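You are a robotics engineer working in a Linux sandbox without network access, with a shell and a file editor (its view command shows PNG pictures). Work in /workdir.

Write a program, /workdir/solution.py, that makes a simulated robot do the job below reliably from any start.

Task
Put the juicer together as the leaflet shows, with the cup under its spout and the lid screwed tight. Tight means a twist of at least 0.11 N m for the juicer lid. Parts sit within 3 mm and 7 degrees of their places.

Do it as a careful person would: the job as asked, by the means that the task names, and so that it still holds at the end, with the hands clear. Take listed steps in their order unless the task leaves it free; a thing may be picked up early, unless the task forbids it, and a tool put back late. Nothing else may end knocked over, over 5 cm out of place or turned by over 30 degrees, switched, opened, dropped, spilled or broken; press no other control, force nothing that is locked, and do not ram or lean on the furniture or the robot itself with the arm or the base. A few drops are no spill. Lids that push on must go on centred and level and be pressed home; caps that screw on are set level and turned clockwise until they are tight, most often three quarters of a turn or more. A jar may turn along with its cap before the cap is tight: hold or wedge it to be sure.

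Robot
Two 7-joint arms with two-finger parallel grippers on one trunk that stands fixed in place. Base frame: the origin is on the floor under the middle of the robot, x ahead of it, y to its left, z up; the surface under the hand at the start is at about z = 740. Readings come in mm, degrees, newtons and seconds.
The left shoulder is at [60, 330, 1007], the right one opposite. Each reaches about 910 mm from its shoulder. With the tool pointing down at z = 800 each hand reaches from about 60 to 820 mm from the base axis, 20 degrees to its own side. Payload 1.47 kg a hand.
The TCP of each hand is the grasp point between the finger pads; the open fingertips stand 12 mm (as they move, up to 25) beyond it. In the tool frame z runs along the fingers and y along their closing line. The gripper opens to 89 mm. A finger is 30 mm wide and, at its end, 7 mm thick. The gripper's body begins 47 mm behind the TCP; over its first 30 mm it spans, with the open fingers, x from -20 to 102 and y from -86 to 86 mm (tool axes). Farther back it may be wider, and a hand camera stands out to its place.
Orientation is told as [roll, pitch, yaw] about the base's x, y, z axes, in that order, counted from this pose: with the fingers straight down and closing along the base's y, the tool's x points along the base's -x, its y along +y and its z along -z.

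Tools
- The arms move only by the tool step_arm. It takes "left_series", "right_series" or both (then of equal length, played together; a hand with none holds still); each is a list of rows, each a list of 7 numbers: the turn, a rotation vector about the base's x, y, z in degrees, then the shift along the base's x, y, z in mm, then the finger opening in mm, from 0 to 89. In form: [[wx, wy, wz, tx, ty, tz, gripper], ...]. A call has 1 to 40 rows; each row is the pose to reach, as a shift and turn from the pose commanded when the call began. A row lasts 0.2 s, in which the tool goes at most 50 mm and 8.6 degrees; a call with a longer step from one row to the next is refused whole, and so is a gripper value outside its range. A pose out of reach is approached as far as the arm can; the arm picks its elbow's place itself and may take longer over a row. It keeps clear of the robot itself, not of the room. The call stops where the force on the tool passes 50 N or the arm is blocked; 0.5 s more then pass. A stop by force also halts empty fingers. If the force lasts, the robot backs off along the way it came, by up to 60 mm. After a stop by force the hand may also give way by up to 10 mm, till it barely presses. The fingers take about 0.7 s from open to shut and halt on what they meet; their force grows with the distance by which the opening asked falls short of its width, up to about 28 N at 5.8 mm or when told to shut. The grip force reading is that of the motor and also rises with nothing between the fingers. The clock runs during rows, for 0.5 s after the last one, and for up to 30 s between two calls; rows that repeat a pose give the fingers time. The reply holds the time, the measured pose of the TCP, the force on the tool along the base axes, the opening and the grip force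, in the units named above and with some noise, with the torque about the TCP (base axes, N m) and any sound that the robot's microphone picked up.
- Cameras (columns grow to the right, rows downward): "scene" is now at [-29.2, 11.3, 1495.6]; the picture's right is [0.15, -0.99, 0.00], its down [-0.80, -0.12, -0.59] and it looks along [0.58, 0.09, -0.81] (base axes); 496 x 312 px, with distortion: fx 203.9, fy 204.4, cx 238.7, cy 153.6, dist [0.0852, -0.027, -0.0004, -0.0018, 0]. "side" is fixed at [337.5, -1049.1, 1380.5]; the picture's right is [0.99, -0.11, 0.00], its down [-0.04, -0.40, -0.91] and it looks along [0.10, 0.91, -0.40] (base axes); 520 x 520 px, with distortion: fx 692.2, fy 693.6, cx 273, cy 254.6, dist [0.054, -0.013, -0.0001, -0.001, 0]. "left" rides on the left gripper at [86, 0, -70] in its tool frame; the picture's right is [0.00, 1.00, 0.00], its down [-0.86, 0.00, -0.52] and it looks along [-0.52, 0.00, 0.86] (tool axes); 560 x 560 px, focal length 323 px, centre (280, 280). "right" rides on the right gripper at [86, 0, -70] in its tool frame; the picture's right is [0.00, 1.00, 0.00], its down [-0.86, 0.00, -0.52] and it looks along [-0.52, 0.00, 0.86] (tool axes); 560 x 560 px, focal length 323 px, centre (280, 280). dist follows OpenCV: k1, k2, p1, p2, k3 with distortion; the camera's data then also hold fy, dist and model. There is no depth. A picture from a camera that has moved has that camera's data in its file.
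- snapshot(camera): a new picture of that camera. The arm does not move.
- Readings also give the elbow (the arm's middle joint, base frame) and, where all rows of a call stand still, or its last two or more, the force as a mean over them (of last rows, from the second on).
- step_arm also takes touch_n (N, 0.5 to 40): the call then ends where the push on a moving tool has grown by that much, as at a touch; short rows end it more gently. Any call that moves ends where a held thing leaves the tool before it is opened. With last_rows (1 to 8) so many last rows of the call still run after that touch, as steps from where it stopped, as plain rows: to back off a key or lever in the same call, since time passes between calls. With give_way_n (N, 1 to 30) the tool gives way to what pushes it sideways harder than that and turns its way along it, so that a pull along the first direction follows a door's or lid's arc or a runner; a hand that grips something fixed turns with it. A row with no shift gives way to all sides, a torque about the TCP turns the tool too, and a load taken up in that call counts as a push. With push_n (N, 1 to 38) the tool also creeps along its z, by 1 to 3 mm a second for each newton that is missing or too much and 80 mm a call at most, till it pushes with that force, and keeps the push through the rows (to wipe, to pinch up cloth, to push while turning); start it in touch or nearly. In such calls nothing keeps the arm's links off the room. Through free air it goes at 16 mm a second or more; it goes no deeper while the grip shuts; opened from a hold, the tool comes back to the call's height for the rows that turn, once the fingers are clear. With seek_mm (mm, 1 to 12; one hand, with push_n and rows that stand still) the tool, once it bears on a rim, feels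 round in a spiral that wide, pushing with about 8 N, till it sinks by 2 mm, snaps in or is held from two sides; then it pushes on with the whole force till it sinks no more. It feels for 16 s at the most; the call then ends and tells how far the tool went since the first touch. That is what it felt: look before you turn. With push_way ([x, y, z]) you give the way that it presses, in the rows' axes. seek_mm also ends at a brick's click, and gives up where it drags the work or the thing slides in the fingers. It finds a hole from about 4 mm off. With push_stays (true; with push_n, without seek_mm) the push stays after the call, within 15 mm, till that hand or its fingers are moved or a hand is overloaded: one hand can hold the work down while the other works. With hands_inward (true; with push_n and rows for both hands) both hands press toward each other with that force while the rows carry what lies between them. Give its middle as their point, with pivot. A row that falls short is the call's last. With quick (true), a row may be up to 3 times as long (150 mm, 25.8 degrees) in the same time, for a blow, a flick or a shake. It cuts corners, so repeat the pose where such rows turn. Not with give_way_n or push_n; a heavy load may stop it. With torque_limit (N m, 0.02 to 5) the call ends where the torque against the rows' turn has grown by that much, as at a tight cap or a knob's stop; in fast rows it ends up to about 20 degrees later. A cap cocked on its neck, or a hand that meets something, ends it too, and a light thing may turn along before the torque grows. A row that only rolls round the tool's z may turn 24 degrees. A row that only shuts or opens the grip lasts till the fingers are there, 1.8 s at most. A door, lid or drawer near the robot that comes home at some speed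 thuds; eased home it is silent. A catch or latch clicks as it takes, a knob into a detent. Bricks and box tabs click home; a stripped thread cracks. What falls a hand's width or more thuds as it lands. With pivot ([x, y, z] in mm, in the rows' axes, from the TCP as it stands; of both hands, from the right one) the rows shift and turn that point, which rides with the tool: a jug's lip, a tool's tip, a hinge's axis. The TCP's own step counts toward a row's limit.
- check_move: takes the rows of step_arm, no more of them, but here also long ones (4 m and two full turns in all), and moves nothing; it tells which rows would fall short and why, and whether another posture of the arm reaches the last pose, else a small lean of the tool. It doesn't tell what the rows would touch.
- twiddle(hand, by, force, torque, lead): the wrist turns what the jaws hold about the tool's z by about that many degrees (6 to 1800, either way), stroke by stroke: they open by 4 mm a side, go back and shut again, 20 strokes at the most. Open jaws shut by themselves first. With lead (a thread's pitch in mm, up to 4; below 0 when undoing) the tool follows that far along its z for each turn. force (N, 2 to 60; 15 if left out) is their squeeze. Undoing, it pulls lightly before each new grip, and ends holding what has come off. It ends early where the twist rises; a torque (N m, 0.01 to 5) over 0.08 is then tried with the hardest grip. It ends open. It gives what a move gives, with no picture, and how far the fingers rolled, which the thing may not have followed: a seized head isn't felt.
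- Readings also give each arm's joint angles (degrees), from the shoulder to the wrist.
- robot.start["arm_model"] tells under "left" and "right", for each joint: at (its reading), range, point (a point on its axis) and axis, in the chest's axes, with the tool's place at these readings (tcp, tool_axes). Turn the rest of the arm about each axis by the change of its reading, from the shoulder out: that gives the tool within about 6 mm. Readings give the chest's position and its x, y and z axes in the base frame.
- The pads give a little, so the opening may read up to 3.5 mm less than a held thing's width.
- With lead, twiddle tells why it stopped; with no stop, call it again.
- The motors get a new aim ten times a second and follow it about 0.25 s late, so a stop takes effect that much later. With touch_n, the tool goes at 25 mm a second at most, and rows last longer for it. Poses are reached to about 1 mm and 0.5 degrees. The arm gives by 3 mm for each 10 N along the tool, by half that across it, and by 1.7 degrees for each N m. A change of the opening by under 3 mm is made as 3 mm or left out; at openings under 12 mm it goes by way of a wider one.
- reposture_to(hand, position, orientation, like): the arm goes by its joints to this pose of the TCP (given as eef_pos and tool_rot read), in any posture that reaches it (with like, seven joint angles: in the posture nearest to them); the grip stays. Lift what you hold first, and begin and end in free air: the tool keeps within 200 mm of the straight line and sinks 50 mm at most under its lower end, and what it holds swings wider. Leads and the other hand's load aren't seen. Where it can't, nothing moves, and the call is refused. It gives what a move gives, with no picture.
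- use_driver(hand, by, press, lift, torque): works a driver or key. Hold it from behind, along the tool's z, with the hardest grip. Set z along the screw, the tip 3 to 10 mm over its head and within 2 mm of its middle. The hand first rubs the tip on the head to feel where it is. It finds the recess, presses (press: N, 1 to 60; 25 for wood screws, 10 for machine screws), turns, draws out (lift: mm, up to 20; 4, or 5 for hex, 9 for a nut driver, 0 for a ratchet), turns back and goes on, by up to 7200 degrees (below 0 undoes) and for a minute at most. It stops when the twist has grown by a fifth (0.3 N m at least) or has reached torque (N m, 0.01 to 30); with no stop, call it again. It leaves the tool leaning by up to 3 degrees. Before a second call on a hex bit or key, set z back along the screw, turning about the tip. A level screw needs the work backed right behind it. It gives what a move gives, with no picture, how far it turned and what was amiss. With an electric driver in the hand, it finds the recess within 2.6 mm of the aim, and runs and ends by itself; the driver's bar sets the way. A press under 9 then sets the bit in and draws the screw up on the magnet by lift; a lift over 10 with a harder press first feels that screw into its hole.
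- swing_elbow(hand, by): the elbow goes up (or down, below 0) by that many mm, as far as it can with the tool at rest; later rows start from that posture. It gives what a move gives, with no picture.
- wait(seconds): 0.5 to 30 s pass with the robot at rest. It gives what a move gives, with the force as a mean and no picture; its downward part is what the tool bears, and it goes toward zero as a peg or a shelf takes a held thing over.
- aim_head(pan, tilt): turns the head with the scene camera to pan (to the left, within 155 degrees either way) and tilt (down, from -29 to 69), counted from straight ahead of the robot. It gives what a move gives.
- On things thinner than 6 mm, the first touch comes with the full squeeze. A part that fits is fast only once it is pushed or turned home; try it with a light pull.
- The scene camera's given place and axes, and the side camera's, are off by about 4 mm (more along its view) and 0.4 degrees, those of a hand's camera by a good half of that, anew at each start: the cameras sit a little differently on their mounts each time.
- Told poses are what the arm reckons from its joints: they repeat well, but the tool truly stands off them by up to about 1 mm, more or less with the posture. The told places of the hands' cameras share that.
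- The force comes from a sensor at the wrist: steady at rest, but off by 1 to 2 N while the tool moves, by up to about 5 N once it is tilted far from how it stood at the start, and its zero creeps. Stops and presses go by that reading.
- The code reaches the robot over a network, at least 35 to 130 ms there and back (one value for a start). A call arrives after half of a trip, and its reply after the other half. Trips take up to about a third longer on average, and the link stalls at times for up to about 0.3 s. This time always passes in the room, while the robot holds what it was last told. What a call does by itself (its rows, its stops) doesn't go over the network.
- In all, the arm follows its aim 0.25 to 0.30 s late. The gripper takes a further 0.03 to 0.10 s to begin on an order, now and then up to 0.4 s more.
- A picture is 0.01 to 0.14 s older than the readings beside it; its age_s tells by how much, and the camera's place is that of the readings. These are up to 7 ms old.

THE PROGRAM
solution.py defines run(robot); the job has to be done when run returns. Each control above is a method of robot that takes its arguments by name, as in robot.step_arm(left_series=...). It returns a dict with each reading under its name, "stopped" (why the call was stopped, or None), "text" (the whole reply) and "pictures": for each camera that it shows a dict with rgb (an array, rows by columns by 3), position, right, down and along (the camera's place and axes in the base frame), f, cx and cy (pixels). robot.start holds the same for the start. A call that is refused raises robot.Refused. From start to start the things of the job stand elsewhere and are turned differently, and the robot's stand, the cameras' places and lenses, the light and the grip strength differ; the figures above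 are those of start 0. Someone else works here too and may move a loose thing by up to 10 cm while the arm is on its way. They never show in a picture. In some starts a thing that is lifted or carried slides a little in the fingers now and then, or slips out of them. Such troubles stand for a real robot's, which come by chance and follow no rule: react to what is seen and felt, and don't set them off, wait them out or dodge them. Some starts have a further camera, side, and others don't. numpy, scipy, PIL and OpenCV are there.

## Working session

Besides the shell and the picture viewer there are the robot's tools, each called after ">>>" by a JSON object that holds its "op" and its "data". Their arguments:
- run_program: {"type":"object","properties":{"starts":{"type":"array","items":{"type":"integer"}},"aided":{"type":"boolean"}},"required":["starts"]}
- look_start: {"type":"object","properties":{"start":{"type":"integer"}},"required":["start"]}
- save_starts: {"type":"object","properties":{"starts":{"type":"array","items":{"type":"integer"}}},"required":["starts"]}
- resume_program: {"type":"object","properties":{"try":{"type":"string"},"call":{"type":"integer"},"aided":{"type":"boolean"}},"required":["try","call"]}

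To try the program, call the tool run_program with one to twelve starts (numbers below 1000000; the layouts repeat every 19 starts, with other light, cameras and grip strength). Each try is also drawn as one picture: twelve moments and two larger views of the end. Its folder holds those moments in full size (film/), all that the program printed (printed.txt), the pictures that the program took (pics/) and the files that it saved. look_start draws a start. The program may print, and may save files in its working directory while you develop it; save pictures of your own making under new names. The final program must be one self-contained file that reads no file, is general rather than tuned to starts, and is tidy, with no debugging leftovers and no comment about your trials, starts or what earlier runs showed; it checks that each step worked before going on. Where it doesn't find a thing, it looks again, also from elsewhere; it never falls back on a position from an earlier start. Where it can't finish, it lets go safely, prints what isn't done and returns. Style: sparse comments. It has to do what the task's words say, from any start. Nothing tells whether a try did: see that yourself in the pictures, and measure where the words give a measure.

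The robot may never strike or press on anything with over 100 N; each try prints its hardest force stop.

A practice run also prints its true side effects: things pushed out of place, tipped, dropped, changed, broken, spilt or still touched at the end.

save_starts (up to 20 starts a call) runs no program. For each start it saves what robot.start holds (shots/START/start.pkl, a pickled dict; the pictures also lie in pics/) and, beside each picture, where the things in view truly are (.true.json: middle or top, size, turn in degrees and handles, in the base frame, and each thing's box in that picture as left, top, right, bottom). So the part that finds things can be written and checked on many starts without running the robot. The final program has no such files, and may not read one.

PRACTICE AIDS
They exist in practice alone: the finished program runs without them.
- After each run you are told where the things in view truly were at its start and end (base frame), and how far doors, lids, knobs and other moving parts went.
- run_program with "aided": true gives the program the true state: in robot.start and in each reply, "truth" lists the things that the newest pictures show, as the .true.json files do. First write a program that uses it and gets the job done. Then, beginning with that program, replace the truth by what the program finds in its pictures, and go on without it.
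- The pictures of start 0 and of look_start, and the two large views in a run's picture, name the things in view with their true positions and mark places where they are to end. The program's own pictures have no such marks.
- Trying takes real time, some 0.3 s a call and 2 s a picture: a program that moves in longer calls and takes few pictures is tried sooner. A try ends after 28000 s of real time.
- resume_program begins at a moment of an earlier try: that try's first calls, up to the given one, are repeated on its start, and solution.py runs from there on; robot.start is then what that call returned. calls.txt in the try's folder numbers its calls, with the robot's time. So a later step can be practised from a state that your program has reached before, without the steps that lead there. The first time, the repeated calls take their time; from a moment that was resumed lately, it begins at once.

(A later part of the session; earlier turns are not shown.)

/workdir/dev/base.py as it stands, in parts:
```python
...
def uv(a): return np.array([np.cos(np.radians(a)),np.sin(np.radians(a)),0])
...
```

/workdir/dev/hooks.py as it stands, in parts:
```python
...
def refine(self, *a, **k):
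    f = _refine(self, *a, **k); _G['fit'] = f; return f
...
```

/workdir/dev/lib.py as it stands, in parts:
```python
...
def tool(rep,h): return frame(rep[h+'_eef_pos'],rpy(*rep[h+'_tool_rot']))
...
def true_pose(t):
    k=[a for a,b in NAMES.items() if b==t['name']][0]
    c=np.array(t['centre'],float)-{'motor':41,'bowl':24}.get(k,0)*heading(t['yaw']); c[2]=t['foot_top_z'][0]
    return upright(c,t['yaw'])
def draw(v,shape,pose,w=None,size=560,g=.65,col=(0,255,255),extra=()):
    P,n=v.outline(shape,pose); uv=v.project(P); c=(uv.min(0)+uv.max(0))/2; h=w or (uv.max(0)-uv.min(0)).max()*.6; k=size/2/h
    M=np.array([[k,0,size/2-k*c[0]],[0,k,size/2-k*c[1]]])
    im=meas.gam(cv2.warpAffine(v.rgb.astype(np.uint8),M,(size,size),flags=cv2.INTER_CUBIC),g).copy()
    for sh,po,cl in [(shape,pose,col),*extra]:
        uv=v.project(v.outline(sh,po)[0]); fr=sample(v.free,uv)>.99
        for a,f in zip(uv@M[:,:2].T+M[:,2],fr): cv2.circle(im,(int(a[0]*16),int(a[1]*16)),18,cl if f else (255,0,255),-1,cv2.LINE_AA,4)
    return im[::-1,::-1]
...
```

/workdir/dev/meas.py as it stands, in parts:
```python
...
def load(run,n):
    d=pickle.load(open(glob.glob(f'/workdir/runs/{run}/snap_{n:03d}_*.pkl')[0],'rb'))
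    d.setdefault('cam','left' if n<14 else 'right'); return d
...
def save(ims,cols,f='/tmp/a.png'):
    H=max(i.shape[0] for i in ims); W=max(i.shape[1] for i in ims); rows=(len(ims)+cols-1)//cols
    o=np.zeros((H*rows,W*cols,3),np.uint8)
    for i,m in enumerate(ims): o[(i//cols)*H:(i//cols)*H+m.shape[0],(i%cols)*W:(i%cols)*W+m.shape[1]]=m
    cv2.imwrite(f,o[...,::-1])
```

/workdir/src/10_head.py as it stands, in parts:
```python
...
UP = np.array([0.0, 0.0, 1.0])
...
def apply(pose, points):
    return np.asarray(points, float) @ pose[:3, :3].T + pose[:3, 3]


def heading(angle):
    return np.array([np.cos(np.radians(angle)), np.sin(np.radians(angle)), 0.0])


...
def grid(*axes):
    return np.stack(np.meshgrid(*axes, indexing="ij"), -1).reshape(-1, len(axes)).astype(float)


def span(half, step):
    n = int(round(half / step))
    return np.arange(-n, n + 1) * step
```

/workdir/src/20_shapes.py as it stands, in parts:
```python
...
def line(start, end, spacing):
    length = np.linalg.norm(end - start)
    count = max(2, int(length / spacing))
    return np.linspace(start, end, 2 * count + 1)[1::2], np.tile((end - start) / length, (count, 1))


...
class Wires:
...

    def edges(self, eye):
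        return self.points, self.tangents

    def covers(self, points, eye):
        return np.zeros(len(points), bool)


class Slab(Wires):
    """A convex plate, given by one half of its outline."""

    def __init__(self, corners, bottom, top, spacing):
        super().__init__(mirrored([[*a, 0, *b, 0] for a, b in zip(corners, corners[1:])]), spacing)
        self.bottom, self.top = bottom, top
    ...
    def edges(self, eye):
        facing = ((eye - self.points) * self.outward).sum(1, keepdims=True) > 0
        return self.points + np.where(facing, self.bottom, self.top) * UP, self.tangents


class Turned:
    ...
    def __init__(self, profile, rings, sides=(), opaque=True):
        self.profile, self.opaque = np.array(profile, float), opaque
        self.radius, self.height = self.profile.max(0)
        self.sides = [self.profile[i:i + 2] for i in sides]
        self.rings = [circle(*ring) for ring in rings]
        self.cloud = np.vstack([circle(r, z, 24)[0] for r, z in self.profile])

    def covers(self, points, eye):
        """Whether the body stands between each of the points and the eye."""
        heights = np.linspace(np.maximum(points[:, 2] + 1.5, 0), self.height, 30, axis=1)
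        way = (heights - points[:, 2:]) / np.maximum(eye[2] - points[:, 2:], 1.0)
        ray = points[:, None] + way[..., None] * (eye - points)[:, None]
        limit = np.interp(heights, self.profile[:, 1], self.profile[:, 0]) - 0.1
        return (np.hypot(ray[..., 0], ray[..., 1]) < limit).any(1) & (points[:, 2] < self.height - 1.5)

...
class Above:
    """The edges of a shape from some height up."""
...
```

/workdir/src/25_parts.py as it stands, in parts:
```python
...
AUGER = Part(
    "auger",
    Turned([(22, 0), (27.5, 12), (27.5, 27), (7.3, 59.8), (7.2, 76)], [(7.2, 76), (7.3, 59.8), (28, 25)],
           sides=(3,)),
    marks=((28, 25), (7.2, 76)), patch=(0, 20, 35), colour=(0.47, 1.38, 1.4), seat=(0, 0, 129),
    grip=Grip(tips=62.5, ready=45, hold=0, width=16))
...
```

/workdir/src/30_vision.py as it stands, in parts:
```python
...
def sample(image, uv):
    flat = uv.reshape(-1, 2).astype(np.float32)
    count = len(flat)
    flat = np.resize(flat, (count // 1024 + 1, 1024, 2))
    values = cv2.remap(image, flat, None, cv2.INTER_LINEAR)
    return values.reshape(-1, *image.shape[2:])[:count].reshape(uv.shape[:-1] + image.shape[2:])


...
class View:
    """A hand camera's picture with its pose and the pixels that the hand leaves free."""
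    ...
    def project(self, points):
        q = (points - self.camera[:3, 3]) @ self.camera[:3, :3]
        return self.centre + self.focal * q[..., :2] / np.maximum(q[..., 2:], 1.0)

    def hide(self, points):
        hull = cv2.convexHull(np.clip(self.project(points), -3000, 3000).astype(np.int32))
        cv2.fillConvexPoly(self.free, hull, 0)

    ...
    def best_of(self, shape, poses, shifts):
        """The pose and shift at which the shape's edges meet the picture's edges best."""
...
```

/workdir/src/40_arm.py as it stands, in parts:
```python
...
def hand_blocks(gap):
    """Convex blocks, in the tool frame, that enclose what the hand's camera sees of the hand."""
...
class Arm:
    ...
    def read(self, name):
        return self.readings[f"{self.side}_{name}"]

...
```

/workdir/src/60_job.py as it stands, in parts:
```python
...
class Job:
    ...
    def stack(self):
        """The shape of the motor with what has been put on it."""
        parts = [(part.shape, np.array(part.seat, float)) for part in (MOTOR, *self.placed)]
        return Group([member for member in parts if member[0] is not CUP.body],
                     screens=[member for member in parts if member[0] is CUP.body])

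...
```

```bash
cd /workdir && cat src/60_job.py; cat dev/hooks.py dev/lib.py dev/ev.sh dev/exp.sh
```

```text
# ---------------------------------------------------------------- the job

LOOKOUT_HEIGHT = 1130.0
LOOKOUTS = (("left", 480, 400, -90), ("left", 480, 120, -90), ("right", 480, -360, 90), ("right", 480, -80, 100),
            ("right", 480, -100, -90), ("right", 520, -330, -45), ("right", 450, -200, 180),
            ("left", 480, 200, 90), ("left", 520, 330, 45), ("left", 450, 200, 180))
PARKING = {"left": (320, 480, 1120), "right": (320, -480, 1120)}
WORK_CENTRE, WORK_REACH = np.array([520, 30, TABLE]), (380, 640)
SURE, PLAUSIBLE = 0.45, 0.3
GOES = 8
THREAD_DEPTH, THREAD_LEAD, TIGHT = 4.0, 3.0, 0.2


def pointing_down(position, yaw):
    return upright(position, yaw) @ frame(axes=TOOL_DOWN)


def on_table(pose):
    return pose[2, 3] < TABLE + 6


class Job:
    def __init__(self, robot):
        self.start = robot.start
        readings = {"stopped": None, **robot.start}
        self.arms = {side: Arm(robot, side, readings) for side in HANDS}
        self.where = {}
        self.placed = []
        self.table = []
        self.mistaken = []
        self.working = self.arms["left"]

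    # ---- what is known

    def seat(self, part):
        return self.where[MOTOR] @ frame(part.seat)

    def obstacles(self, without=None):
        poses = {**self.where, **{part: self.seat(part) for part in self.placed}}
        return np.array([column for part, pose in poses.items() if part is not without
                         for column in columns(part, pose)])

    def stack(self):
        """The shape of the motor with what has been put on it."""
        parts = [(part.shape, np.array(part.seat, float)) for part in (MOTOR, *self.placed)]
        return Group([member for member in parts if member[0] is not CUP.body],
                     screens=[member for member in parts if member[0] is CUP.body])

    def cruise(self, arm):
        return cruise_height(arm.load, np.linalg.inv(arm.in_hand), self.obstacles(arm.load))

    # ---- getting about

    def park(self, arm):
        if not arm.parked:
            side = arm.side
            spots = [pointing_down(PARKING[side], yaw) for yaw in YAWS]
            wanted = np.clip(arm.read("joint angles")[6], -110, 110)
            spot = min(spots, key=lambda pose: abs(roll(side, pose) - wanted))
            arm.cross(spot, spot[2, 3])
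            arm.parked = True

    def arm(self, side):
        """The arm of that side, with the other one out of its way."""
        for other in self.arms.values():
            if other.side != side:
                self.park(other)
        self.working = self.arms[side]
        return self.working

    # ---- looking

    def calibrate(self):
        for side in HANDS:
            fit = camera_mount(self.start["pictures"][side])
            for _, x, y, yaw in [lookout for lookout in LOOKOUTS if lookout[0] == side][:3]:
                if fit.support > 0.75:
                    break
                arm = self.arm(side)
                arm.cross(pointing_down((x, y, LOOKOUT_HEIGHT), yaw), LOOKOUT_HEIGHT)
                fit = max(fit, camera_mount(arm.picture()), key=lambda candidate: candidate.support)
            self.arms[side].mount = fit.pose

    def lookouts(self, first=()):
        for side, x, y, yaw in (*first, *LOOKOUTS):
            arm = self.arm(side)
            arm.opening = OPEN
            arm.cross(pointing_down((x, y, LOOKOUT_HEIGHT), yaw), LOOKOUT_HEIGHT)
            yield arm.look()

    def sort_out(self, sightings):
        """The best sighting of each part that isn't in the place of some other thing."""
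        taken, found = list(self.where.items()), {}
        for merit, pose, part in sorted(sightings, key=lambda sighting: -sighting[0]):
            if part in found or merit < PLAUSIBLE:
                continue
            ruled_out = any(other is part and apart(pose, at) < 15 for other, at in self.mistaken)
            if not ruled_out and all(apart(pose, at) > max(part.body.radius, other.body.radius) for other, at in taken):
                found[part] = merit, pose
                taken.append((part, pose))
        return found

    def survey(self, wanted, views, least=1):
        sightings, found = [], {}
        for number, view in enumerate(views, 1):
            sightings += [(*find(view, part, WORK_CENTRE, WORK_REACH), part) for part in wanted]
            found = self.sort_out(sightings)
            if number >= least and sum(merit >= SURE for merit, _ in found.values()) == len(wanted):
                break
        for part, (_, pose) in found.items():
            self.where[part] = at_height(pose, TABLE)
            self.table.append(pose[:2, 3])

    def locate(self, view, part):
        """The loose part's pose in a close view, also if it has been moved."""
        expected = self.where[part]
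        pose = view.best_of(part.shape, [expected], grid(span(7, 1), span(7, 1), [0]))
        if not on_table(expected):
            fit = view.refine(part.shape, pose, [3, 3, 3, 3, 3, 3 if part.key else 0])
            return fit.pose if fit.support >= 0.3 else None
        fit = view.refine(part.shape, pose, [3, 3, 1, 0, 0, 3 if part.key else 0])
        if fit.support >= 0.35 and fit.count >= 50:
            return at_height(fit.pose, TABLE)
        merit, pose = find(view, part, expected[:3, 3], (130, 130))
        return at_height(pose, TABLE) if merit >= PLAUSIBLE else None

    def locate_stack(self, view):
        stack = self.stack()
        top = (0, 0, self.obstacles()[:, 3].max() - TABLE)
        for yaws, reach, step in (([0], 5, 1), (span(15, 5), 110, 3)):
            pose = view.best_of(stack, [turned(self.where[MOTOR], yaw) for yaw in yaws],
                                grid(span(reach, step), span(reach, step), [0]))
            fit = view.refine(stack, pose, [2, 2, 1, 0.15, 0.15, step], pivot=top)
            if fit.support >= 0.35:
                self.where[MOTOR] = upright(apply(fit.pose, top) - top, bearing(fit.pose[:3, 0]))
                return
        raise Trouble("the motor is not where it was")

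    def check_hold(self, arm, view):
        """Measures how the load lies in the fingers, and takes it out of the view."""
        part, pads = arm.load, fingertip(arm.load.grip.width) * UP - 8 * UP
        fits = []
        for swings, shifts in (([0], grid(span(2, 1), span(2, 1), np.arange(-5, 6))),
                               (span(24, 4), grid(span(10, 2), span(2, 2), np.arange(-8, 21, 2)))):
            poses = [arm.pose @ frame(pads, turn((0, swing, 0))) @ frame(-pads) @ arm.in_hand for swing in swings]
            pose = view.best_of(part.shape, poses, shifts @ arm.pose[:3, :3].T)
            fits.append(view.refine(part.shape, pose, [1.5, 1.5, 3, 2, 2, 2 if part.key else 0],
                                    pivot=apply(np.linalg.inv(arm.in_hand), pads)))
        fit = fits[1] if fits[1].support > fits[0].support + 0.08 else fits[0]
        if fit.support < 0.3:
            if part.grip.inside or arm.read("finger_gap") < 1.5:
                arm.load = None
            raise Trouble(f"the {part.name} does not show in the fingers")
        arm.in_hand = np.linalg.inv(arm.pose) @ fit.pose
        view.hide(apply(fit.pose, 1.02 * part.body.cloud))

    # ---- handling

    def pick(self, part, side, tool):
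        """Takes the part up, unless it turns out to stand elsewhere."""
        arm = self.arm(side)
        held = np.linalg.inv(self.where[part]) @ tool
        arm.opening = OPEN
        arm.cross(tool, max(self.cruise(arm), tool[2, 3] + HOVER))
        for height, tolerance in ((HOVER, 10), (NEAR, 3)):
            arm.move(shifted(tool, height * UP), step=height / 3)
            expected, pose = self.where[part], self.locate(arm.look(), part)
            if pose is None:
                self.mistaken.append((part, expected))
                raise Trouble(f"the {part.name} is not where it was")
            self.where[part] = pose
            if apart(pose, expected) > tolerance or np.linalg.norm(turn_between(pose, expected)) > 10:
                return False
            tool, arm.opening = pose @ held, part.grip.ready
        if not arm.feel(tool):
            raise Trouble(f"the fingers met something over the {part.name}")
        arm.set_fingers(part.grip.hold)
        if not part.grip.inside and abs(arm.read("finger_gap") - part.grip.width) > 3:
            arm.set_fingers(part.grip.ready)
            raise Trouble(f"the fingers did not close on the {part.name}")
        arm.load, arm.in_hand = part, np.linalg.inv(arm.pose) @ pose
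        arm.rise(drop_to(pose, self.obstacles(part)) + 15, step=10)
        self.check_hold(arm, arm.look())
        return True

    def tool_for(self, arm, goal):
        """The tool's pose that puts the load at the goal, a round one turned as it hangs."""
        if not arm.load.key:
            goal = upright(goal[:3, 3], bearing((arm.aim @ arm.in_hand)[:3, 0]))
        return goal @ np.linalg.inv(arm.in_hand)

    def carry(self, arm, goal):
        part, held = arm.load, np.linalg.inv(arm.in_hand)
        costs = placings(arm.side, part, held, goal, self.obstacles(part))
        tools = [turned(goal, yaw) @ held for yaw in YAWS]
        costs += [0.005 * abs(roll(arm.side, tool) - arm.read("joint angles")[6]) for tool in tools]
        choice = 0 if part.key else costs.argmin()
        if costs[choice] >= NEVER:
            raise Trouble(f"the {part.name} can't be put down as it is held")
        arm.cross(stand_off(part, tools[choice]), self.cruise(arm))

    def let_go(self, arm):
        part, arm.load = arm.load, None
        self.where[part] = arm.pose @ arm.in_hand
        arm.set_fingers(part.grip.ready)
        arm.rise(35, step=7)
        arm.opening = OPEN
        arm.rise(35)

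    def insert(self, arm):
        part = arm.load
        proud = THREAD_DEPTH if part is LID else 0.0
        for _ in range(6):
            view = arm.look()
            self.check_hold(arm, view)
            self.locate_stack(view)
            goal = shifted(self.seat(part), proud * UP)
            tool, drop = self.tool_for(arm, goal), drop_to(goal, self.obstacles(part))
            stand = shifted(stand_off(part, tool), drop * UP)
            if arm.aim[2, 3] > stand[2, 3] + 35 or apart(arm.aim, stand) > 10:
                arm.move(at_height(stand, max(arm.aim[2, 3], stand[2, 3])), step=10)
                arm.feel(shifted(stand, min(10, headroom(arm.side, stand)) * UP), newtons=6)
                continue
            arm.move(at_height(tool, max(arm.aim[2, 3], stand[2, 3])), step=10)
            arm.feel(shifted(tool, (0 if part.grip.inside else -2) * UP))
            if arm.pose[2, 3] > tool[2, 3] + 2.5 and not part.grip.inside:
                arm.press(8, seek_mm=4)
            if arm.pose[2, 3] < tool[2, 3] + (8 if part.grip.inside else 2.5):
                return
            arm.rise(stand[2, 3] + 5 - arm.aim[2, 3], step=8)
            arm.move(at_height(stand, arm.aim[2, 3]), step=10)
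        raise Trouble(f"the {part.name} does not go in")

    def tighten(self, arm):
        arm.press(6)
        for _ in range(3):
            reply = arm.call("twiddle", hand=arm.side, by=360, force=30, torque=TIGHT, lead=THREAD_LEAD)
            arm.aim = arm.pose
            if "torque asked for" in reply["text"]:
                return
        raise Trouble("the lid does not get tight")

    def check_seat(self, arm, part):
        view, seat = arm.look(), self.seat(part)
        shape, top = Above(part.shape, part.sunk), (0, 0, part.body.height)
        pose = view.best_of(shape, [self.where[part]], grid(span(3, 1), span(3, 1), span(6, 1)))
        fit = view.refine(shape, pose, [2, 2, 3, 2, 2, 2 if part.key else 0], prior=self.where[part], pivot=top)
        self.where[part] = fit.pose
        if fit.support < 0.3:
            raise Trouble(f"the {part.name} does not show in its place")
        miss = apply(fit.pose, (0, 0, top[2] / 2)) - apply(seat, (0, 0, top[2] / 2))
        if np.hypot(*miss[:2]) > 2.7 or abs(miss[2]) > 4.5 or lean(fit.pose) > 5:
            print(f"The {part.name} sits {np.linalg.norm(miss):.1f} mm and {lean(fit.pose):.0f} degrees off.")
            return False
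        return True

    def set_down(self, arm, spot):
        part = arm.load
        self.carry(arm, spot)
        self.check_hold(arm, arm.look())
        tool = self.tool_for(arm, spot)
        arm.move(at_height(tool, arm.aim[2, 3]))
        arm.feel(shifted(tool, (0 if part.grip.inside else -2) * UP))
        self.let_go(arm)
        self.where[part] = upright((*self.where[part][:2, 3], TABLE), bearing(self.where[part][:3, 0]))

    def hand_over(self, part):
        """Moves the part to a place on the table from which it can be taken to its seat."""
        obstacles, seat = self.obstacles(part), self.seat(part)
        for tilts in (part.grip.tilts, FETCHING_TILTS):
            for place in free_spots(part, self.table, obstacles)[:30]:
                spot = upright(place, bearing(seat[:3, 0]))
                plan = (plan_transfer(part, spot, seat, obstacles, part.grip.tilts)
                        and plan_transfer(part, self.where[part], spot, obstacles, tilts))
                if plan:
                    if self.pick(part, *plan[1:]):
                        self.set_down(self.arms[plan[1]], spot)
                    return
        raise Trouble(f"no hand can bring the {part.name}")

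    def attempt(self, part):
        """One go at a step; tells whether the part is now in its place."""
        if part not in self.where:
            self.survey([part], self.lookouts())
        if part not in self.where:
            self.mistaken.clear()
            raise Trouble(f"the {part.name} is not to be seen")
        plan = plan_transfer(part, self.where[part], self.seat(part), self.obstacles(part), part.grip.tilts)
        if plan is None:
            self.hand_over(part)
            return False
        if not self.pick(part, *plan[1:]):
            return False
        arm = self.arms[plan[1]]
        self.carry(arm, self.seat(part))
        self.insert(arm)
        if part is LID:
            self.tighten(arm)
        self.let_go(arm)
        return self.check_seat(arm, part)

    # ---- when a step goes wrong

    def put_aside(self, arm):
        """Sets the load down on a free place of the table."""
        part, held = arm.load, np.linalg.inv(arm.in_hand)
        obstacles = self.obstacles(part)
        for place in free_spots(part, self.table, obstacles):
            costs = placings(arm.side, part, held, upright(place), obstacles)
            if costs.min() < NEVER:
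                return self.set_down(arm, upright(place, YAWS[costs.argmin()]))
        raise Trouble(f"there is no room for the {part.name}")

    def recover(self, part):
        """Frees the hand, and looks from above it for the part."""
        arm = self.working
        if arm.load:
            return self.put_aside(arm)
        self.where.pop(part, None)
        arm.rise(min(35, self.cruise(arm) - arm.aim[2, 3]), step=7)
        arm.opening = OPEN
        arm.rise(max(self.cruise(arm) + 40 - arm.aim[2, 3], 2))
        self.survey([part], [arm.look()])

    def put_in(self, part):
        failed = False
        for _ in range(GOES):
            try:
                if failed:
                    self.recover(part)
                failed = False
                if self.attempt(part):
                    return True
            except Trouble as trouble:
                print(f"Setback: {trouble}.")
                failed = True
        return False

    def assemble(self):
        self.calibrate()
        at_start = [arm.view(self.start["pictures"][side]) for side, arm in self.arms.items()]
        self.survey(THINGS, chain(at_start, self.lookouts()), least=5)
        if MOTOR not in self.where:
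            raise Trouble("the motor is not to be seen")
        for part in STEPS:
            if not self.put_in(part):
                raise Trouble(f"the {part.name} could not be put in")
            self.placed.append(part)


def run(robot):
    job = Job(robot)
    try:
        job.assemble()
        for arm in job.arms.values():
            job.park(arm)
    except Trouble as trouble:
        print(f"Stopped: {trouble}.")
    missing = [part.name for part in STEPS if part not in job.placed]
    print(f"Not in place: {', '.join(missing)}." if missing else "The juicer is assembled and its lid is tight.")


# ======== development hooks ========
import pickle, time as _time, traceback
_N = dict(motor='juicer motor', cup='juice cup', bowl='juicer bowl', cage='wiper cage', sieve='juicer sieve', auger='juicer auger', lid='juicer lid', pusher='food pusher')
_G = dict(truth={}, n=0, tag='', fit=None, job=None, calls=0)
def _true(name):
    t = _G['truth'].get(_N[name])
    if t is None: return None
    c = np.array(t['centre'], float) - {'motor': 41, 'bowl': 24}.get(name, 0) * heading(t['yaw'])
    return c, t
def _err(part, pose):
    r = _true(part.name)
    if r is None or pose is None: return ''
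    c, t = r; h = t['size'][2] if t['tilt'] == 0 else part.body.height
    e = apply(pose, (0, 0, h / 2)) - c
    return f"err {e.round(1)} lean {lean(pose):.1f}/{t['tilt']}" + (f" dyaw {wrap(bearing(pose[:3,0])-t['yaw']):.1f}" if part.key else '')
def _say(*a): print(f"[{_G['calls']} {_G['job'].arms['left'].readings['time_s']:.0f}s]", *a, file=open('log.txt', 'a'))
_call = Arm.call
def call(self, control, **kw):
    _G['calls'] += 1
    try: rep = _call(self, control, **kw)
    except Trouble as t:
        _say('  ** CALL', control, t, 'at', self.pose[:3, 3], self.readings['text'][-300:].split('\n')[-1]); raise
    for t in rep.get('truth') or []:
        if t['name'] not in _N.values(): continue
        old = _G['truth'].get(t['name']); held = [a.load and _N[a.load.name] for a in _G['job'].arms.values()]
        if old and t['name'] not in held and (np.linalg.norm(np.subtract(old['centre'], t['centre'])) > 3.5 or abs(old['tilt'] - t['tilt']) > 4):
            _say('  ** TRUTH MOVED', t['name'], old['centre'], old['yaw'], '->', t['centre'], t['yaw'], 'tilt', t['tilt'], 'during', control, _G['tag'], self.side, self.pose[:3, 3])
        _G['truth'][t['name']] = t
    extra = [l[:260] for l in rep.get('text', '').split('\n') if not l.startswith(('left', 'right', 'chest', 'head', 'time'))]
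    if control == 'snapshot':
        _G['n'] += 1; p = rep['pictures'][self.side]; j = _G['job']
        pickle.dump(dict(pic=p, cam=self.side, truth=dict(_G['truth']), rep={k: v for k, v in self.readings.items() if k not in ('pictures', 'arm_model')}, mount=self.mount, aim=self.aim, load=self.load and self.load.name, in_hand=self.in_hand,
                         where={k.name: v for k, v in j.where.items()}, placed=[k.name for k in j.placed]), open(f"snap_{_G['n']:03d}_{_G['tag']}.pkl", 'wb'))
    elif extra or control in ('reposture_to',) or 'push_n' in kw:
        _say('   ', control, self.side[0], self.pose[:3, 3], 'F', self.read('force'), 'j', np.round(self.read('joint angles')), extra)
    return rep
Arm.call = call
_refine = View.refine
def refine(self, *a, **k):
    f = _refine(self, *a, **k); _G['fit'] = f; return f
View.refine = refine
def _sup(): return f"#{_G['n']} sup {_G['fit'].support:.2f}/{_G['fit'].count}"
def _wrap(cls, name, before=None, after=None):
    inner = getattr(cls, name)
    def outer(self, *a, **k):
        if before: before(self, *a)
        try: r = inner(self, *a, **k)
        except Trouble as t:
            if not getattr(t, 'told', 0): _say('  !! TROUBLE in', name, t, _sup()); t.told = 1
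            raise
        if after: after(self, r, *a)
        return r
    setattr(cls, name, outer)
def _tag(t): _G['tag'] = t
_wrap(Job, 'survey', lambda s, *a: _tag('survey'), lambda s, r, w, *a: [_say('survey', p.name, p in s.where and s.where[p][:2, 3].round(), _err(p, s.where.get(p))) for p in w])
_wrap(Job, 'pick', lambda s, p, side, tool: (_tag('pick_' + p.name), _say('PICK', p.name, side, f"yaw {wrap(bearing(tool[:3,0])+180):.0f} tilt {180-lean(tool):.0f} roll {roll(side,tool):.0f} room {headroom(side,tool):.0f}")))
_wrap(Job, 'locate', None, lambda s, r, v, p: _say('  locate', _sup(), _err(p, r)))
_wrap(Job, 'locate_stack', None, lambda s, r, v: _say('  stack', _sup(), _err(MOTOR, s.where[MOTOR])))
_wrap(Job, 'check_hold', None, lambda s, r, a, v: _say('  hold', _sup(), 'in hand', apply(a.in_hand, (0, 0, 0)).round(1), 'gap', a.read('finger_gap'), _err(a.load, a.pose @ a.in_hand), 'aim', (a.pose - a.aim)[:3, 3].round(1), 'j3', a.read('joint angles')[2]))
_wrap(Job, 'insert', lambda s, a: _tag('insert_' + a.load.name), lambda s, r, a: _say('  inserted', (a.pose @ a.in_hand - s.seat(a.load))[:3, 3].round(1), 'F', a.read('force')))
_wrap(Job, 'check_seat', lambda s, a, p: _tag('check_' + p.name), lambda s, r, a, p: _say('  seated', _sup(), (s.where[p] - s.seat(p))[:3, 3].round(1), _err(p, s.where[p]), 'TRUE', _true(p.name) and (_true(p.name)[0] - apply(upright(_true('motor')[0] * [1, 1, 0], _true('motor')[1]['yaw']), p.seat))[:2].round(1), _true(p.name) and _true(p.name)[1]['foot_top_z']))
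_wrap(Job, 'set_down', lambda s, a, spot: (_tag('down_' + a.load.name), _say('SET DOWN', spot[:2, 3])))
_wrap(Job, 'attempt')
_wrap(Job, 'recover', lambda s, p: (_tag('recover_' + p.name), _say('RECOVER', p.name, s.working.load and 'held', s.working.pose[:3, 3], 'true', _true(p.name) and _true(p.name)[1])))
_init = Job.__init__
def init(self, robot):
    _init(self, robot); _G.update(job=self, truth={t['name']: t for t in robot.start.get('truth') or []}, n=0, calls=0)
Job.__init__ = init
_run = run
def run(robot):
    t = _time.time(); np.set_printoptions(suppress=True, linewidth=200)
    _run(robot); print('real', round(_time.time() - t), 'cpu', round(_time.process_time()))
import sys,glob,pickle,os,json
sys.path.insert(0,'/workdir/dev')
for _f in sorted(glob.glob('/workdir/src/*.py')): exec(compile(open(_f).read(),_f,'exec'))
import meas
from base import rpy
def calib(p):
    f=camera_mount(p); return f.pose,f.support
PART={p.name:p for p in THINGS}
def start(s): return pickle.load(open(f'/workdir/shots/{s}/start.pkl','rb'))
def tool(rep,h): return frame(rep[h+'_eef_pos'],rpy(*rep[h+'_tool_rot']))
def told(p): return frame(p['position'],np.stack([p['right'],p['down'],p['along']],1))
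NAMES=dict(motor='juicer motor',cup='juice cup',bowl='juicer bowl',cage='wiper cage',sieve='juicer sieve',auger='juicer auger',lid='juicer lid',pusher='food pusher')
def true_pose(t):
    k=[a for a,b in NAMES.items() if b==t['name']][0]
    c=np.array(t['centre'],float)-{'motor':41,'bowl':24}.get(k,0)*heading(t['yaw']); c[2]=t['foot_top_z'][0]
    return upright(c,t['yaw'])
def draw(v,shape,pose,w=None,size=560,g=.65,col=(0,255,255),extra=()):
    P,n=v.outline(shape,pose); uv=v.project(P); c=(uv.min(0)+uv.max(0))/2; h=w or (uv.max(0)-uv.min(0)).max()*.6; k=size/2/h
    M=np.array([[k,0,size/2-k*c[0]],[0,k,size/2-k*c[1]]])
    im=meas.gam(cv2.warpAffine(v.rgb.astype(np.uint8),M,(size,size),flags=cv2.INTER_CUBIC),g).copy()
    for sh,po,cl in [(shape,pose,col),*extra]:
        uv=v.project(v.outline(sh,po)[0]); fr=sample(v.free,uv)>.99
        for a,f in zip(uv@M[:,:2].T+M[:,2],fr): cv2.circle(im,(int(a[0]*16),int(a[1]*16)),18,cl if f else (255,0,255),-1,cv2.LINE_AA,4)
    return im[::-1,::-1]
_M=pickle.load(open('/workdir/dev/mounts.pkl','rb'))
def mount(s,h):
    if (s,h) not in _M: _M[s,h]=calib(start(s)['pictures'][h])[0]
    return _M[s,h]
def view(run,n,mode=0):
    d=meas.load(run,n); h=d['cam']; s=int(run.split('start')[1]); T=tool(d['rep'],h)
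    v=View(d['pic'],T@mount(s,h)); v.tool=T; v.hand=h; v.gap=d['rep'][h+'_finger_gap']; v.told=told(d['pic'])
    v.truth={k:true_pose(t) for k,b in NAMES.items() for t in (d['truth'].values() if 'truth' in d else things(s)) if t['name']==b}
    return v
def things(s):
    o={}
    for f in glob.glob(f'/workdir/shots/{s}/pics/*.true.json'):
        for t in json.load(open(f))['things']: o[t['name']]=t
    return list(o.values())
#!/bin/sh
# events of runs
for d in "$@"; do echo "=== $d"; grep -E "\*\*|!!|RECOVER|SET DOWN" $d/log.txt | grep -v "TRUTH MOVED wiper cage.*pick_cage" | cut -c1-${W:-250}; done
#!/bin/sh
# exp.sh file : src + experiment
cd /workdir && ./build.sh final >/dev/null && cat "$1" >> solution.py
```

```bash
cd /workdir && ls runs | tail -50; cat dev/meas.py | head -60; ls dev; ls runs/021_start7 | head -80; cat runs/021_start7/calls.txt | head -150
```

```text
002_start15
003_start15
004_start15
005_start15
006_start15
009_start15
010_start15
011_start15
012_start0
012_start1
012_start2
012_start3
012_start4
012_start5
013_start0
014_start0
015_start0
016_start0
017_start0
018_start0
019_start0
020_start0
020_start1
020_start2
020_start3
020_start4
020_start5
020_start6
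020_start7
021_start3
021_start7
import numpy as np, cv2, pickle, glob
def load(run,n):
    d=pickle.load(open(glob.glob(f'/workdir/runs/{run}/snap_{n:03d}_*.pkl')[0],'rb'))
    d.setdefault('cam','left' if n<14 else 'right'); return d
def proj(p,P):
    d=P-p['position']; z=d@p['along']
    return np.stack([p['cx']+p['f']*(d@p['right'])/z,p['cy']+p['f']*(d@p['down'])/z],-1)
def vplane(p,c,z0,z1,w,k=6):
    """picture mapped on the vertical plane through the axis"""
    d=np.array([c[0],c[1],0])-p['position']*[1,1,0]; d/=np.linalg.norm(d); u=np.array([d[1],-d[0],0])
    a=np.arange(-w,w,1/k); z=np.arange(z1,z0,-1/k)
    P=np.array([c[0],c[1],0])+a[None,:,None]*u+z[:,None,None]*np.array([0,0,1.])
    uv=proj(p,P).astype(np.float32)
    return cv2.remap(p['rgb'],uv[...,0],uv[...,1],cv2.INTER_CUBIC)
def hplane(p,c,z,w,k=6):
    a=np.arange(w,-w,-1/k)
    X,Y=np.meshgrid(a+c[0],a+c[1],indexing='ij')
    uv=proj(p,np.stack([X,Y,X*0+z],-1)).astype(np.float32)
    return cv2.remap(p['rgb'],uv[...,0],uv[...,1],cv2.INTER_CUBIC)
def gam(im,g=0.6): return (255*(im/255.)**g).astype(np.uint8)
def crop(p,c,circles,w=70,z=790,size=640,g=0.7,pts=()):
    q=proj(p,np.array([c[0],c[1],z])); d=(np.array([c[0],c[1],z])-p['position'])@p['along']; h=w*p['f']/d; k=size/2/h
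    M=np.array([[k,0,size/2-k*q[0]],[0,k,size/2-k*q[1]]])
    im=gam(cv2.warpAffine(p['rgb'],M,(size,size),flags=cv2.INTER_CUBIC),g).copy()
    t=np.linspace(0,2*np.pi,48,endpoint=False)
    for ci in circles:
        r,zz=ci[:2]; cc=ci[2] if len(ci)>2 else c
        uv=proj(p,np.stack([cc[0]+r*np.cos(t),cc[1]+r*np.sin(t),t*0+zz],-1))@M[:,:2].T+M[:,2]
        for a in uv: cv2.circle(im,(int(a[0]*16),int(a[1]*16)),20,(0,255,255),-1,cv2.LINE_AA,4)
    for P in pts:
        a=proj(p,np.array(P))@M[:,:2].T+M[:,2]; cv2.circle(im,(int(a[0]*16),int(a[1]*16)),30,(255,0,255),-1,cv2.LINE_AA,4)
    return im[::-1,::-1]
def save(ims,cols,f='/tmp/a.png'):
    H=max(i.shape[0] for i in ims); W=max(i.shape[1] for i in ims); rows=(len(ims)+cols-1)//cols
    o=np.zeros((H*rows,W*cols,3),np.uint8)
    for i,m in enumerate(ims): o[(i//cols)*H:(i//cols)*H+m.shape[0],(i%cols)*W:(i%cols)*W+m.shape[1]]=m
    cv2.imwrite(f,o[...,::-1])
base.py
ev.sh
exp.sh
exph.sh
fitc.py
hooks.py
lib.py
meas.py
mont.py
mounts.pkl
calls.txt
film
film.png
log.txt
pics
printed.txt
snap_001_survey.pkl
snap_002_survey.pkl
snap_003_survey.pkl
snap_004_pick_pusher.pkl
snap_005_pick_pusher.pkl
snap_006_pick_pusher.pkl
snap_007_lying_pusher.pkl
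snap_008_lying_pusher.pkl
snap_009_pick_auger.pkl
snap_010_pick_auger.pkl
snap_011_pick_auger.pkl
snap_012_pick_cup.pkl
snap_013_pick_cup.pkl
snap_014_pick_cup.pkl
snap_015_lying_cup.pkl
snap_016_lying_cup.pkl
snap_017_pick_lid.pkl
snap_018_pick_lid.pkl
snap_019_pick_lid.pkl
snap_020_lying_lid.pkl
snap_021_lying_lid.pkl
snap_022_pick_bowl.pkl
snap_023_pick_bowl.pkl
snap_024_pick_bowl.pkl
snap_025_lying_bowl.pkl
snap_026_lying_bowl.pkl
snap_027_pick_sieve.pkl
snap_028_pick_sieve.pkl
snap_029_pick_sieve.pkl
snap_030_lying_sieve.pkl
snap_031_lying_sieve.pkl
snap_032_pick_cage.pkl
snap_033_pick_cage.pkl
snap_034_pick_cage.pkl
snap_035_lookout.pkl
snap_036_lookout.pkl
snap_037_lookout.pkl
snap_038_lookout.pkl
snap_039_lookout.pkl
snap_040_lookout.pkl
solution.py
1 4.8 s step_arm
2 8.2 s step_arm
3 10.0 s reposture_to
4 11.0 s step_arm
5 15.6 s step_arm
6 19.6 s step_arm
7 20.6 s wait
8 20.7 s snapshot
9 24.6 s step_arm
10 25.6 s wait
11 25.7 s snapshot
12 30.9 s step_arm
13 31.7 s step_arm
14 36.3 s step_arm
15 37.5 s step_arm
16 39.4 s reposture_to
17 40.4 s wait
18 40.5 s snapshot
19 44.5 s step_arm
20 49.1 s step_arm
21 53.7 s step_arm
22 54.9 s step_arm
23 57.8 s step_arm
24 58.9 s wait
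25 58.9 s snapshot
26 60.3 s step_arm
27 61.4 s wait
28 61.4 s snapshot
29 63.5 s step_arm
30 64.8 s step_arm
31 66.4 s step_arm
32 67.5 s wait
33 67.5 s snapshot
34 69.0 s step_arm
35 71.2 s step_arm
36 72.3 s step_arm
37 73.9 s step_arm
38 75.2 s step_arm
39 77.4 s step_arm
40 78.5 s wait
41 78.5 s snapshot
42 79.9 s step_arm
43 81.0 s wait
44 81.0 s snapshot
45 82.5 s step_arm
46 84.1 s step_arm
47 85.1 s wait
48 85.2 s snapshot
49 86.6 s step_arm
50 87.6 s wait
51 87.7 s snapshot
52 89.7 s step_arm
53 91.1 s step_arm
54 92.7 s step_arm
55 93.7 s wait
56 93.7 s snapshot
57 95.0 s step_arm
58 96.9 s step_arm
59 97.7 s step_arm
60 99.3 s step_arm
61 100.7 s step_arm
62 102.2 s step_arm
63 106.6 s step_arm
64 108.8 s reposture_to
65 112.4 s step_arm
66 115.2 s step_arm
67 116.2 s wait
68 116.3 s snapshot
69 117.7 s step_arm
70 118.7 s wait
71 118.8 s snapshot
72 120.8 s step_arm
73 122.2 s step_arm
74 123.8 s step_arm
75 124.8 s wait
76 124.8 s snapshot
77 126.2 s step_arm
78 128.5 s step_arm
79 129.5 s step_arm
80 130.9 s step_arm
81 132.1 s step_arm
82 134.3 s step_arm
83 135.3 s wait
84 135.3 s snapshot
85 137.6 s step_arm
86 138.6 s wait
87 138.6 s snapshot
88 140.3 s step_arm
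89 142.5 s step_arm
90 147.2 s step_arm
91 148.9 s step_arm
92 150.7 s reposture_to
93 153.3 s step_arm
94 154.3 s wait
95 154.4 s snapshot
96 155.8 s step_arm
97 156.8 s wait
98 156.9 s snapshot
99 158.9 s step_arm
100 160.8 s step_arm
101 162.4 s step_arm
102 163.4 s wait
103 163.5 s snapshot
104 164.9 s step_arm
105 168.0 s step_arm
106 169.0 s step_arm
107 170.4 s step_arm
108 171.6 s step_arm
109 174.6 s step_arm
110 175.6 s wait
111 175.7 s snapshot
112 177.1 s step_arm
113 178.1 s wait
114 178.1 s snapshot
115 181.6 s step_arm
116 183.2 s step_arm
117 184.3 s wait
118 184.3 s snapshot
119 185.7 s step_arm
120 186.8 s wait
121 186.8 s snapshot
122 188.8 s step_arm
123 190.2 s step_arm
124 191.8 s step_arm
125 192.8 s wait
126 192.9 s snapshot
127 194.3 s step_arm
128 196.9 s step_arm
129 197.8 s step_arm
130 199.2 s step_arm
131 200.8 s step_arm
132 204.2 s step_arm
133 205.2 s wait
134 205.3 s snapshot
135 207.5 s step_arm
136 208.5 s wait
137 208.6 s snapshot
138 212.8 s step_arm
139 214.3 s step_arm
140 215.4 s wait
141 215.4 s snapshot
142 216.9 s step_arm
143 217.9 s wait
144 218.0 s snapshot
145 220.0 s step_arm
146 221.4 s step_arm
147 222.9 s step_arm
148 224.0 s wait
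149 224.0 s snapshot
150 225.4 s step_arm
```

View /workdir/start0/pics/000_scene.png

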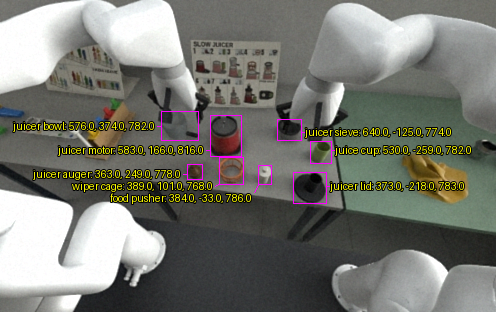

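View /workdir/start0/pics/000_side.png

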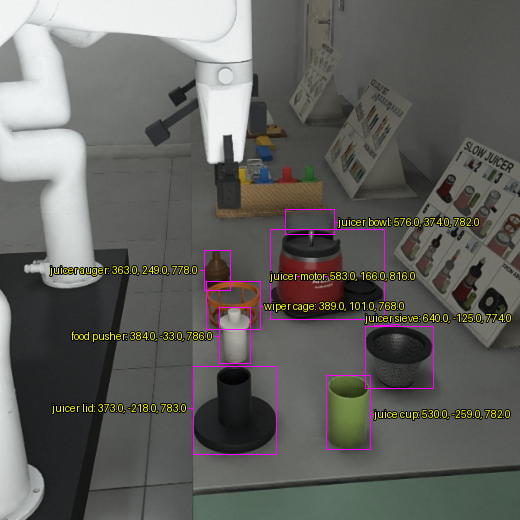

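```bash
cd /workdir && cp -r src /tmp/src_020 && python - <<'P'
import re
s=open('src/20_shapes.py').read()
old=s[s.index('    def covers(self, points, eye):\n        """Whether the body stands'):s.index('    def edges(self, eye):\n        pieces = list(self.rings)')]
new='''    def covers(self, points, eye):
        """Whether the body stands between each of the points and the eye."""
        way = unit(eye - points)
        far = np.linalg.norm(points - self.middle, axis=1) + self.size
        ray = points[:, None] + np.linspace(2, far, 36, axis=1)[..., None] * way[:, None]
        limit = np.interp(ray[..., 2], self.profile[:, 1], self.profile[:, 0] - 0.1, left=0, right=0)
        return (np.hypot(ray[..., 0], ray[..., 1]) < limit).any(1)

'''
s=s.replace(old,new)
s=s.replace('''        self.radius, self.height = self.profile.max(0)
''','''        self.radius, self.height = self.profile.max(0)
        self.middle, self.size = self.height / 2 * UP, np.hypot(self.radius, self.height / 2)
''')
open('src/20_shapes.py','w').write(s)
s=open('src/10_head.py').read()
s=s.replace('''def heading(angle):''','''def unit(vectors):
    return vectors / (np.linalg.norm(vectors, axis=-1, keepdims=True) + 1e-9)


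def heading(angle):''')
open('src/10_head.py','w').write(s)
P
cat > /tmp/t.py <<'P'
exec(open('/workdir/dev/lib.py').read())
def snapview(run,n):
    d=meas.load(run,n); h=d['cam']; T=tool(d['rep'],h)
    v=View(d['pic'],T@d['mount']); v.tool=T; v.d=d
    for b in hand_blocks(d['rep'][h+'_finger_gap']): v.hide(apply(T,b))
    return v
import glob
for r in ['020_start6','020_start2','021_start7']:
    print(r,[os.path.basename(f)[5:-4] for f in sorted(glob.glob(f'runs/{r}/snap*auger*'))])
ims=[]
for r,n in [('021_start7',9),('021_start7',10),('021_start7',2),('021_start7',1)]:
    v=snapview(r,n); t=v.d['truth']['juicer auger']; print(t)
    ims.append(draw(v,AUGER.body,true_pose(t),w=None,size=480,g=.5))
meas.save(ims,2)
P
python /tmp/t.py
```

```text
020_start6 ['024_pick_auger', '025_pick_auger', '026_pick_auger', '027_insert_auger', '028_check_auger', '029_pick_auger', '030_pick_auger', '031_pick_auger', '032_insert_auger', '033_insert_auger', '034_insert_auger', '035_insert_auger', '036_insert_auger', '037_check_auger', '038_pick_auger', '039_pick_auger', '040_pick_auger', '041_insert_auger', '042_check_auger']
020_start2 ['025_pick_auger', '026_pick_auger', '027_pick_auger', '028_recover_auger', '029_pick_auger', '030_pick_auger', '031_pick_auger', '032_insert_auger', '033_check_auger']
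021_start7 ['009_pick_auger', '010_pick_auger', '011_pick_auger']
{'name': 'juicer auger', 'centre': [233.0, 90.0, 778.0], 'size': [57.0, 57.0, 76.0], 'yaw': -80.0, 'tilt': 0, 'foot_top_z': [740.0, 816.0]}
{'name': 'juicer auger', 'centre': [233.0, 90.0, 778.0], 'size': [57.0, 57.0, 76.0], 'yaw': -80.0, 'tilt': 0, 'foot_top_z': [740.0, 816.0]}
{'name': 'juicer auger', 'centre': [233.0, 90.0, 778.0], 'size': [57.0, 57.0, 76.0], 'yaw': -80.0, 'tilt': 0, 'foot_top_z': [740.0, 816.0]}
{'name': 'juicer auger', 'centre': [233.0, 90.0, 778.0], 'size': [57.0, 57.0, 76.0], 'yaw': -80.0, 'tilt': 0, 'foot_top_z': [740.0, 816.0]}
```

View /tmp/a.png

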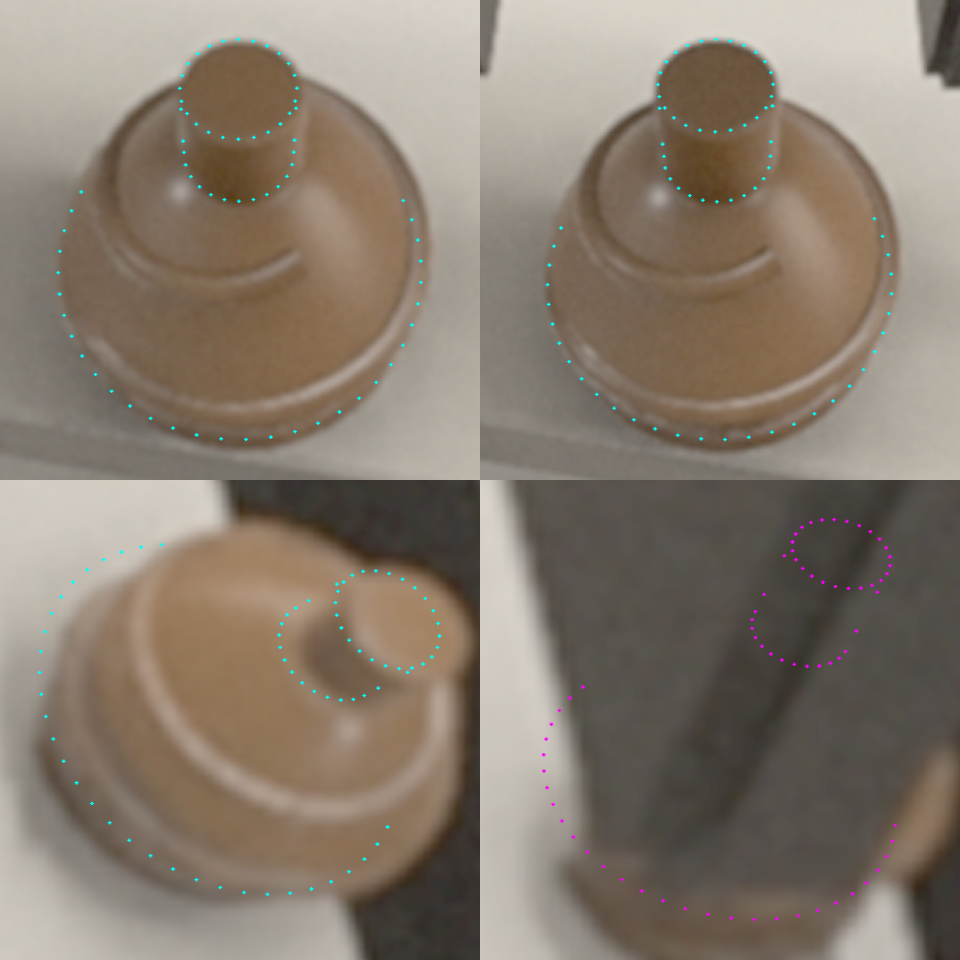

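```bash
cd /workdir && cat >> dev/lib.py <<'P'
def snapview(run,n,hand=True):
    d=meas.load(run,n); h=d['cam']; T=tool(d['rep'],h)
    v=View(d['pic'],T@d['mount']); v.tool=T; v.d=d; v.name=f'{run}#{n}'
    if hand:
        for b in hand_blocks(d['rep'][h+'_finger_gap']): v.hide(apply(T,b))
    return v
def snaps(run,pat='*'): return [int(os.path.basename(f)[5:8]) for f in sorted(glob.glob(f'/workdir/runs/{run}/snap_*{pat}*'))]
P
cat > /tmp/t.py <<'P'
exec(open('/workdir/dev/lib.py').read())
K=10; im=np.full((860,480,3),255,np.uint8)
cur=[]
for s in range(8):
  r=f'020_start{s}'
  for n in snaps(r,'pick_auger')[:2]:
    v=snapview(r,n); t=v.d['truth']['juicer auger']; po=true_pose(t)
    f=v.refine(Above(AUGER.body,50),v.best_of(Above(AUGER.body,50),[po],grid(span(3,1),span(3,1),[0])),[2,2,0,0,0,0]); po=f.pose
    rgb=cv2.GaussianBlur(v.rgb,(0,0),.7); ratio=(rgb[...,0]+1)/(rgb[...,2]+1); bg=np.median(ratio)
    lum=rgb.mean(2); 
    c=v.project(apply(po,(0,0,30))); 
    # radial scan for outermost strong luminance edge
    uvc=v.project(apply(po,AUGER.body.cloud)); R=np.linalg.norm(uvc-c,axis=1).max()*1.25
    eye=apply(np.linalg.inv(po),v.camera[:3,3])
    for a in np.radians(np.arange(0,360,6)):
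        d=np.array([np.cos(a),np.sin(a)]); ts=np.arange(R*.35,R,.25); uv=c+ts[:,None]*d
        if sample(v.free,uv).min()<.99: continue
        rr=sample(ratio.astype(np.float32),uv)/bg; L=sample(np.sqrt(lum),uv)
        ins=np.where(rr>1.25)[0]
        if not len(ins): continue
        g=np.gradient(L); lo,hi=max(ins[-1]-10,0),min(ins[-1]+20,len(ts)); k=lo+np.argmax(g[lo:hi])
        p=(uv[k]-v.centre)/v.focal; w=po[:3,:3].T@v.camera[:3,:3]@np.array([*p,1])
        z=np.arange(-2,82,1.); P=eye+((z-eye[2])/w[2])[:,None]*w; cur.append(np.hypot(P[:,0],P[:,1]))
        cv2.polylines(im,[np.stack([cur[-1]*K,840-z*K],1).astype(np.int32)],False,(int(30*s),100,255-30*s),1,cv2.LINE_AA)
for x in range(0,48,5): cv2.line(im,(x*K,0),(x*K,860),(0,0,0),1)
for z in range(0,81,10): cv2.line(im,(0,840-z*K),(480,840-z*K),(0,0,0),1)
ims=[im]
for n in snaps('021_start7')[11:]:
    v=snapview('021_start7',n); t=v.d['truth']['juicer auger']; c=np.array(t['centre']); uv=v.project(c)
    if 30<uv.min() and uv.max()<530 and sample(v.free,uv[None])[0]>.9: print(n,t['centre'],t['tilt'],t['yaw'],t['size'],np.linalg.norm(v.camera[:3,3]-c).round())
meas.save(ims,1)
P
python /tmp/t.py
```

```text
35 [244.0, 181.0, 764.0] 117 57.0 [57.0, 57.0, 76.0] 582.0
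36 [244.0, 181.0, 764.0] 117 57.0 [57.0, 57.0, 76.0] 496.0
37 [244.0, 181.0, 764.0] 117 57.0 [57.0, 57.0, 76.0] 800.0
38 [244.0, 181.0, 764.0] 117 57.0 [57.0, 57.0, 76.0] 612.0
```

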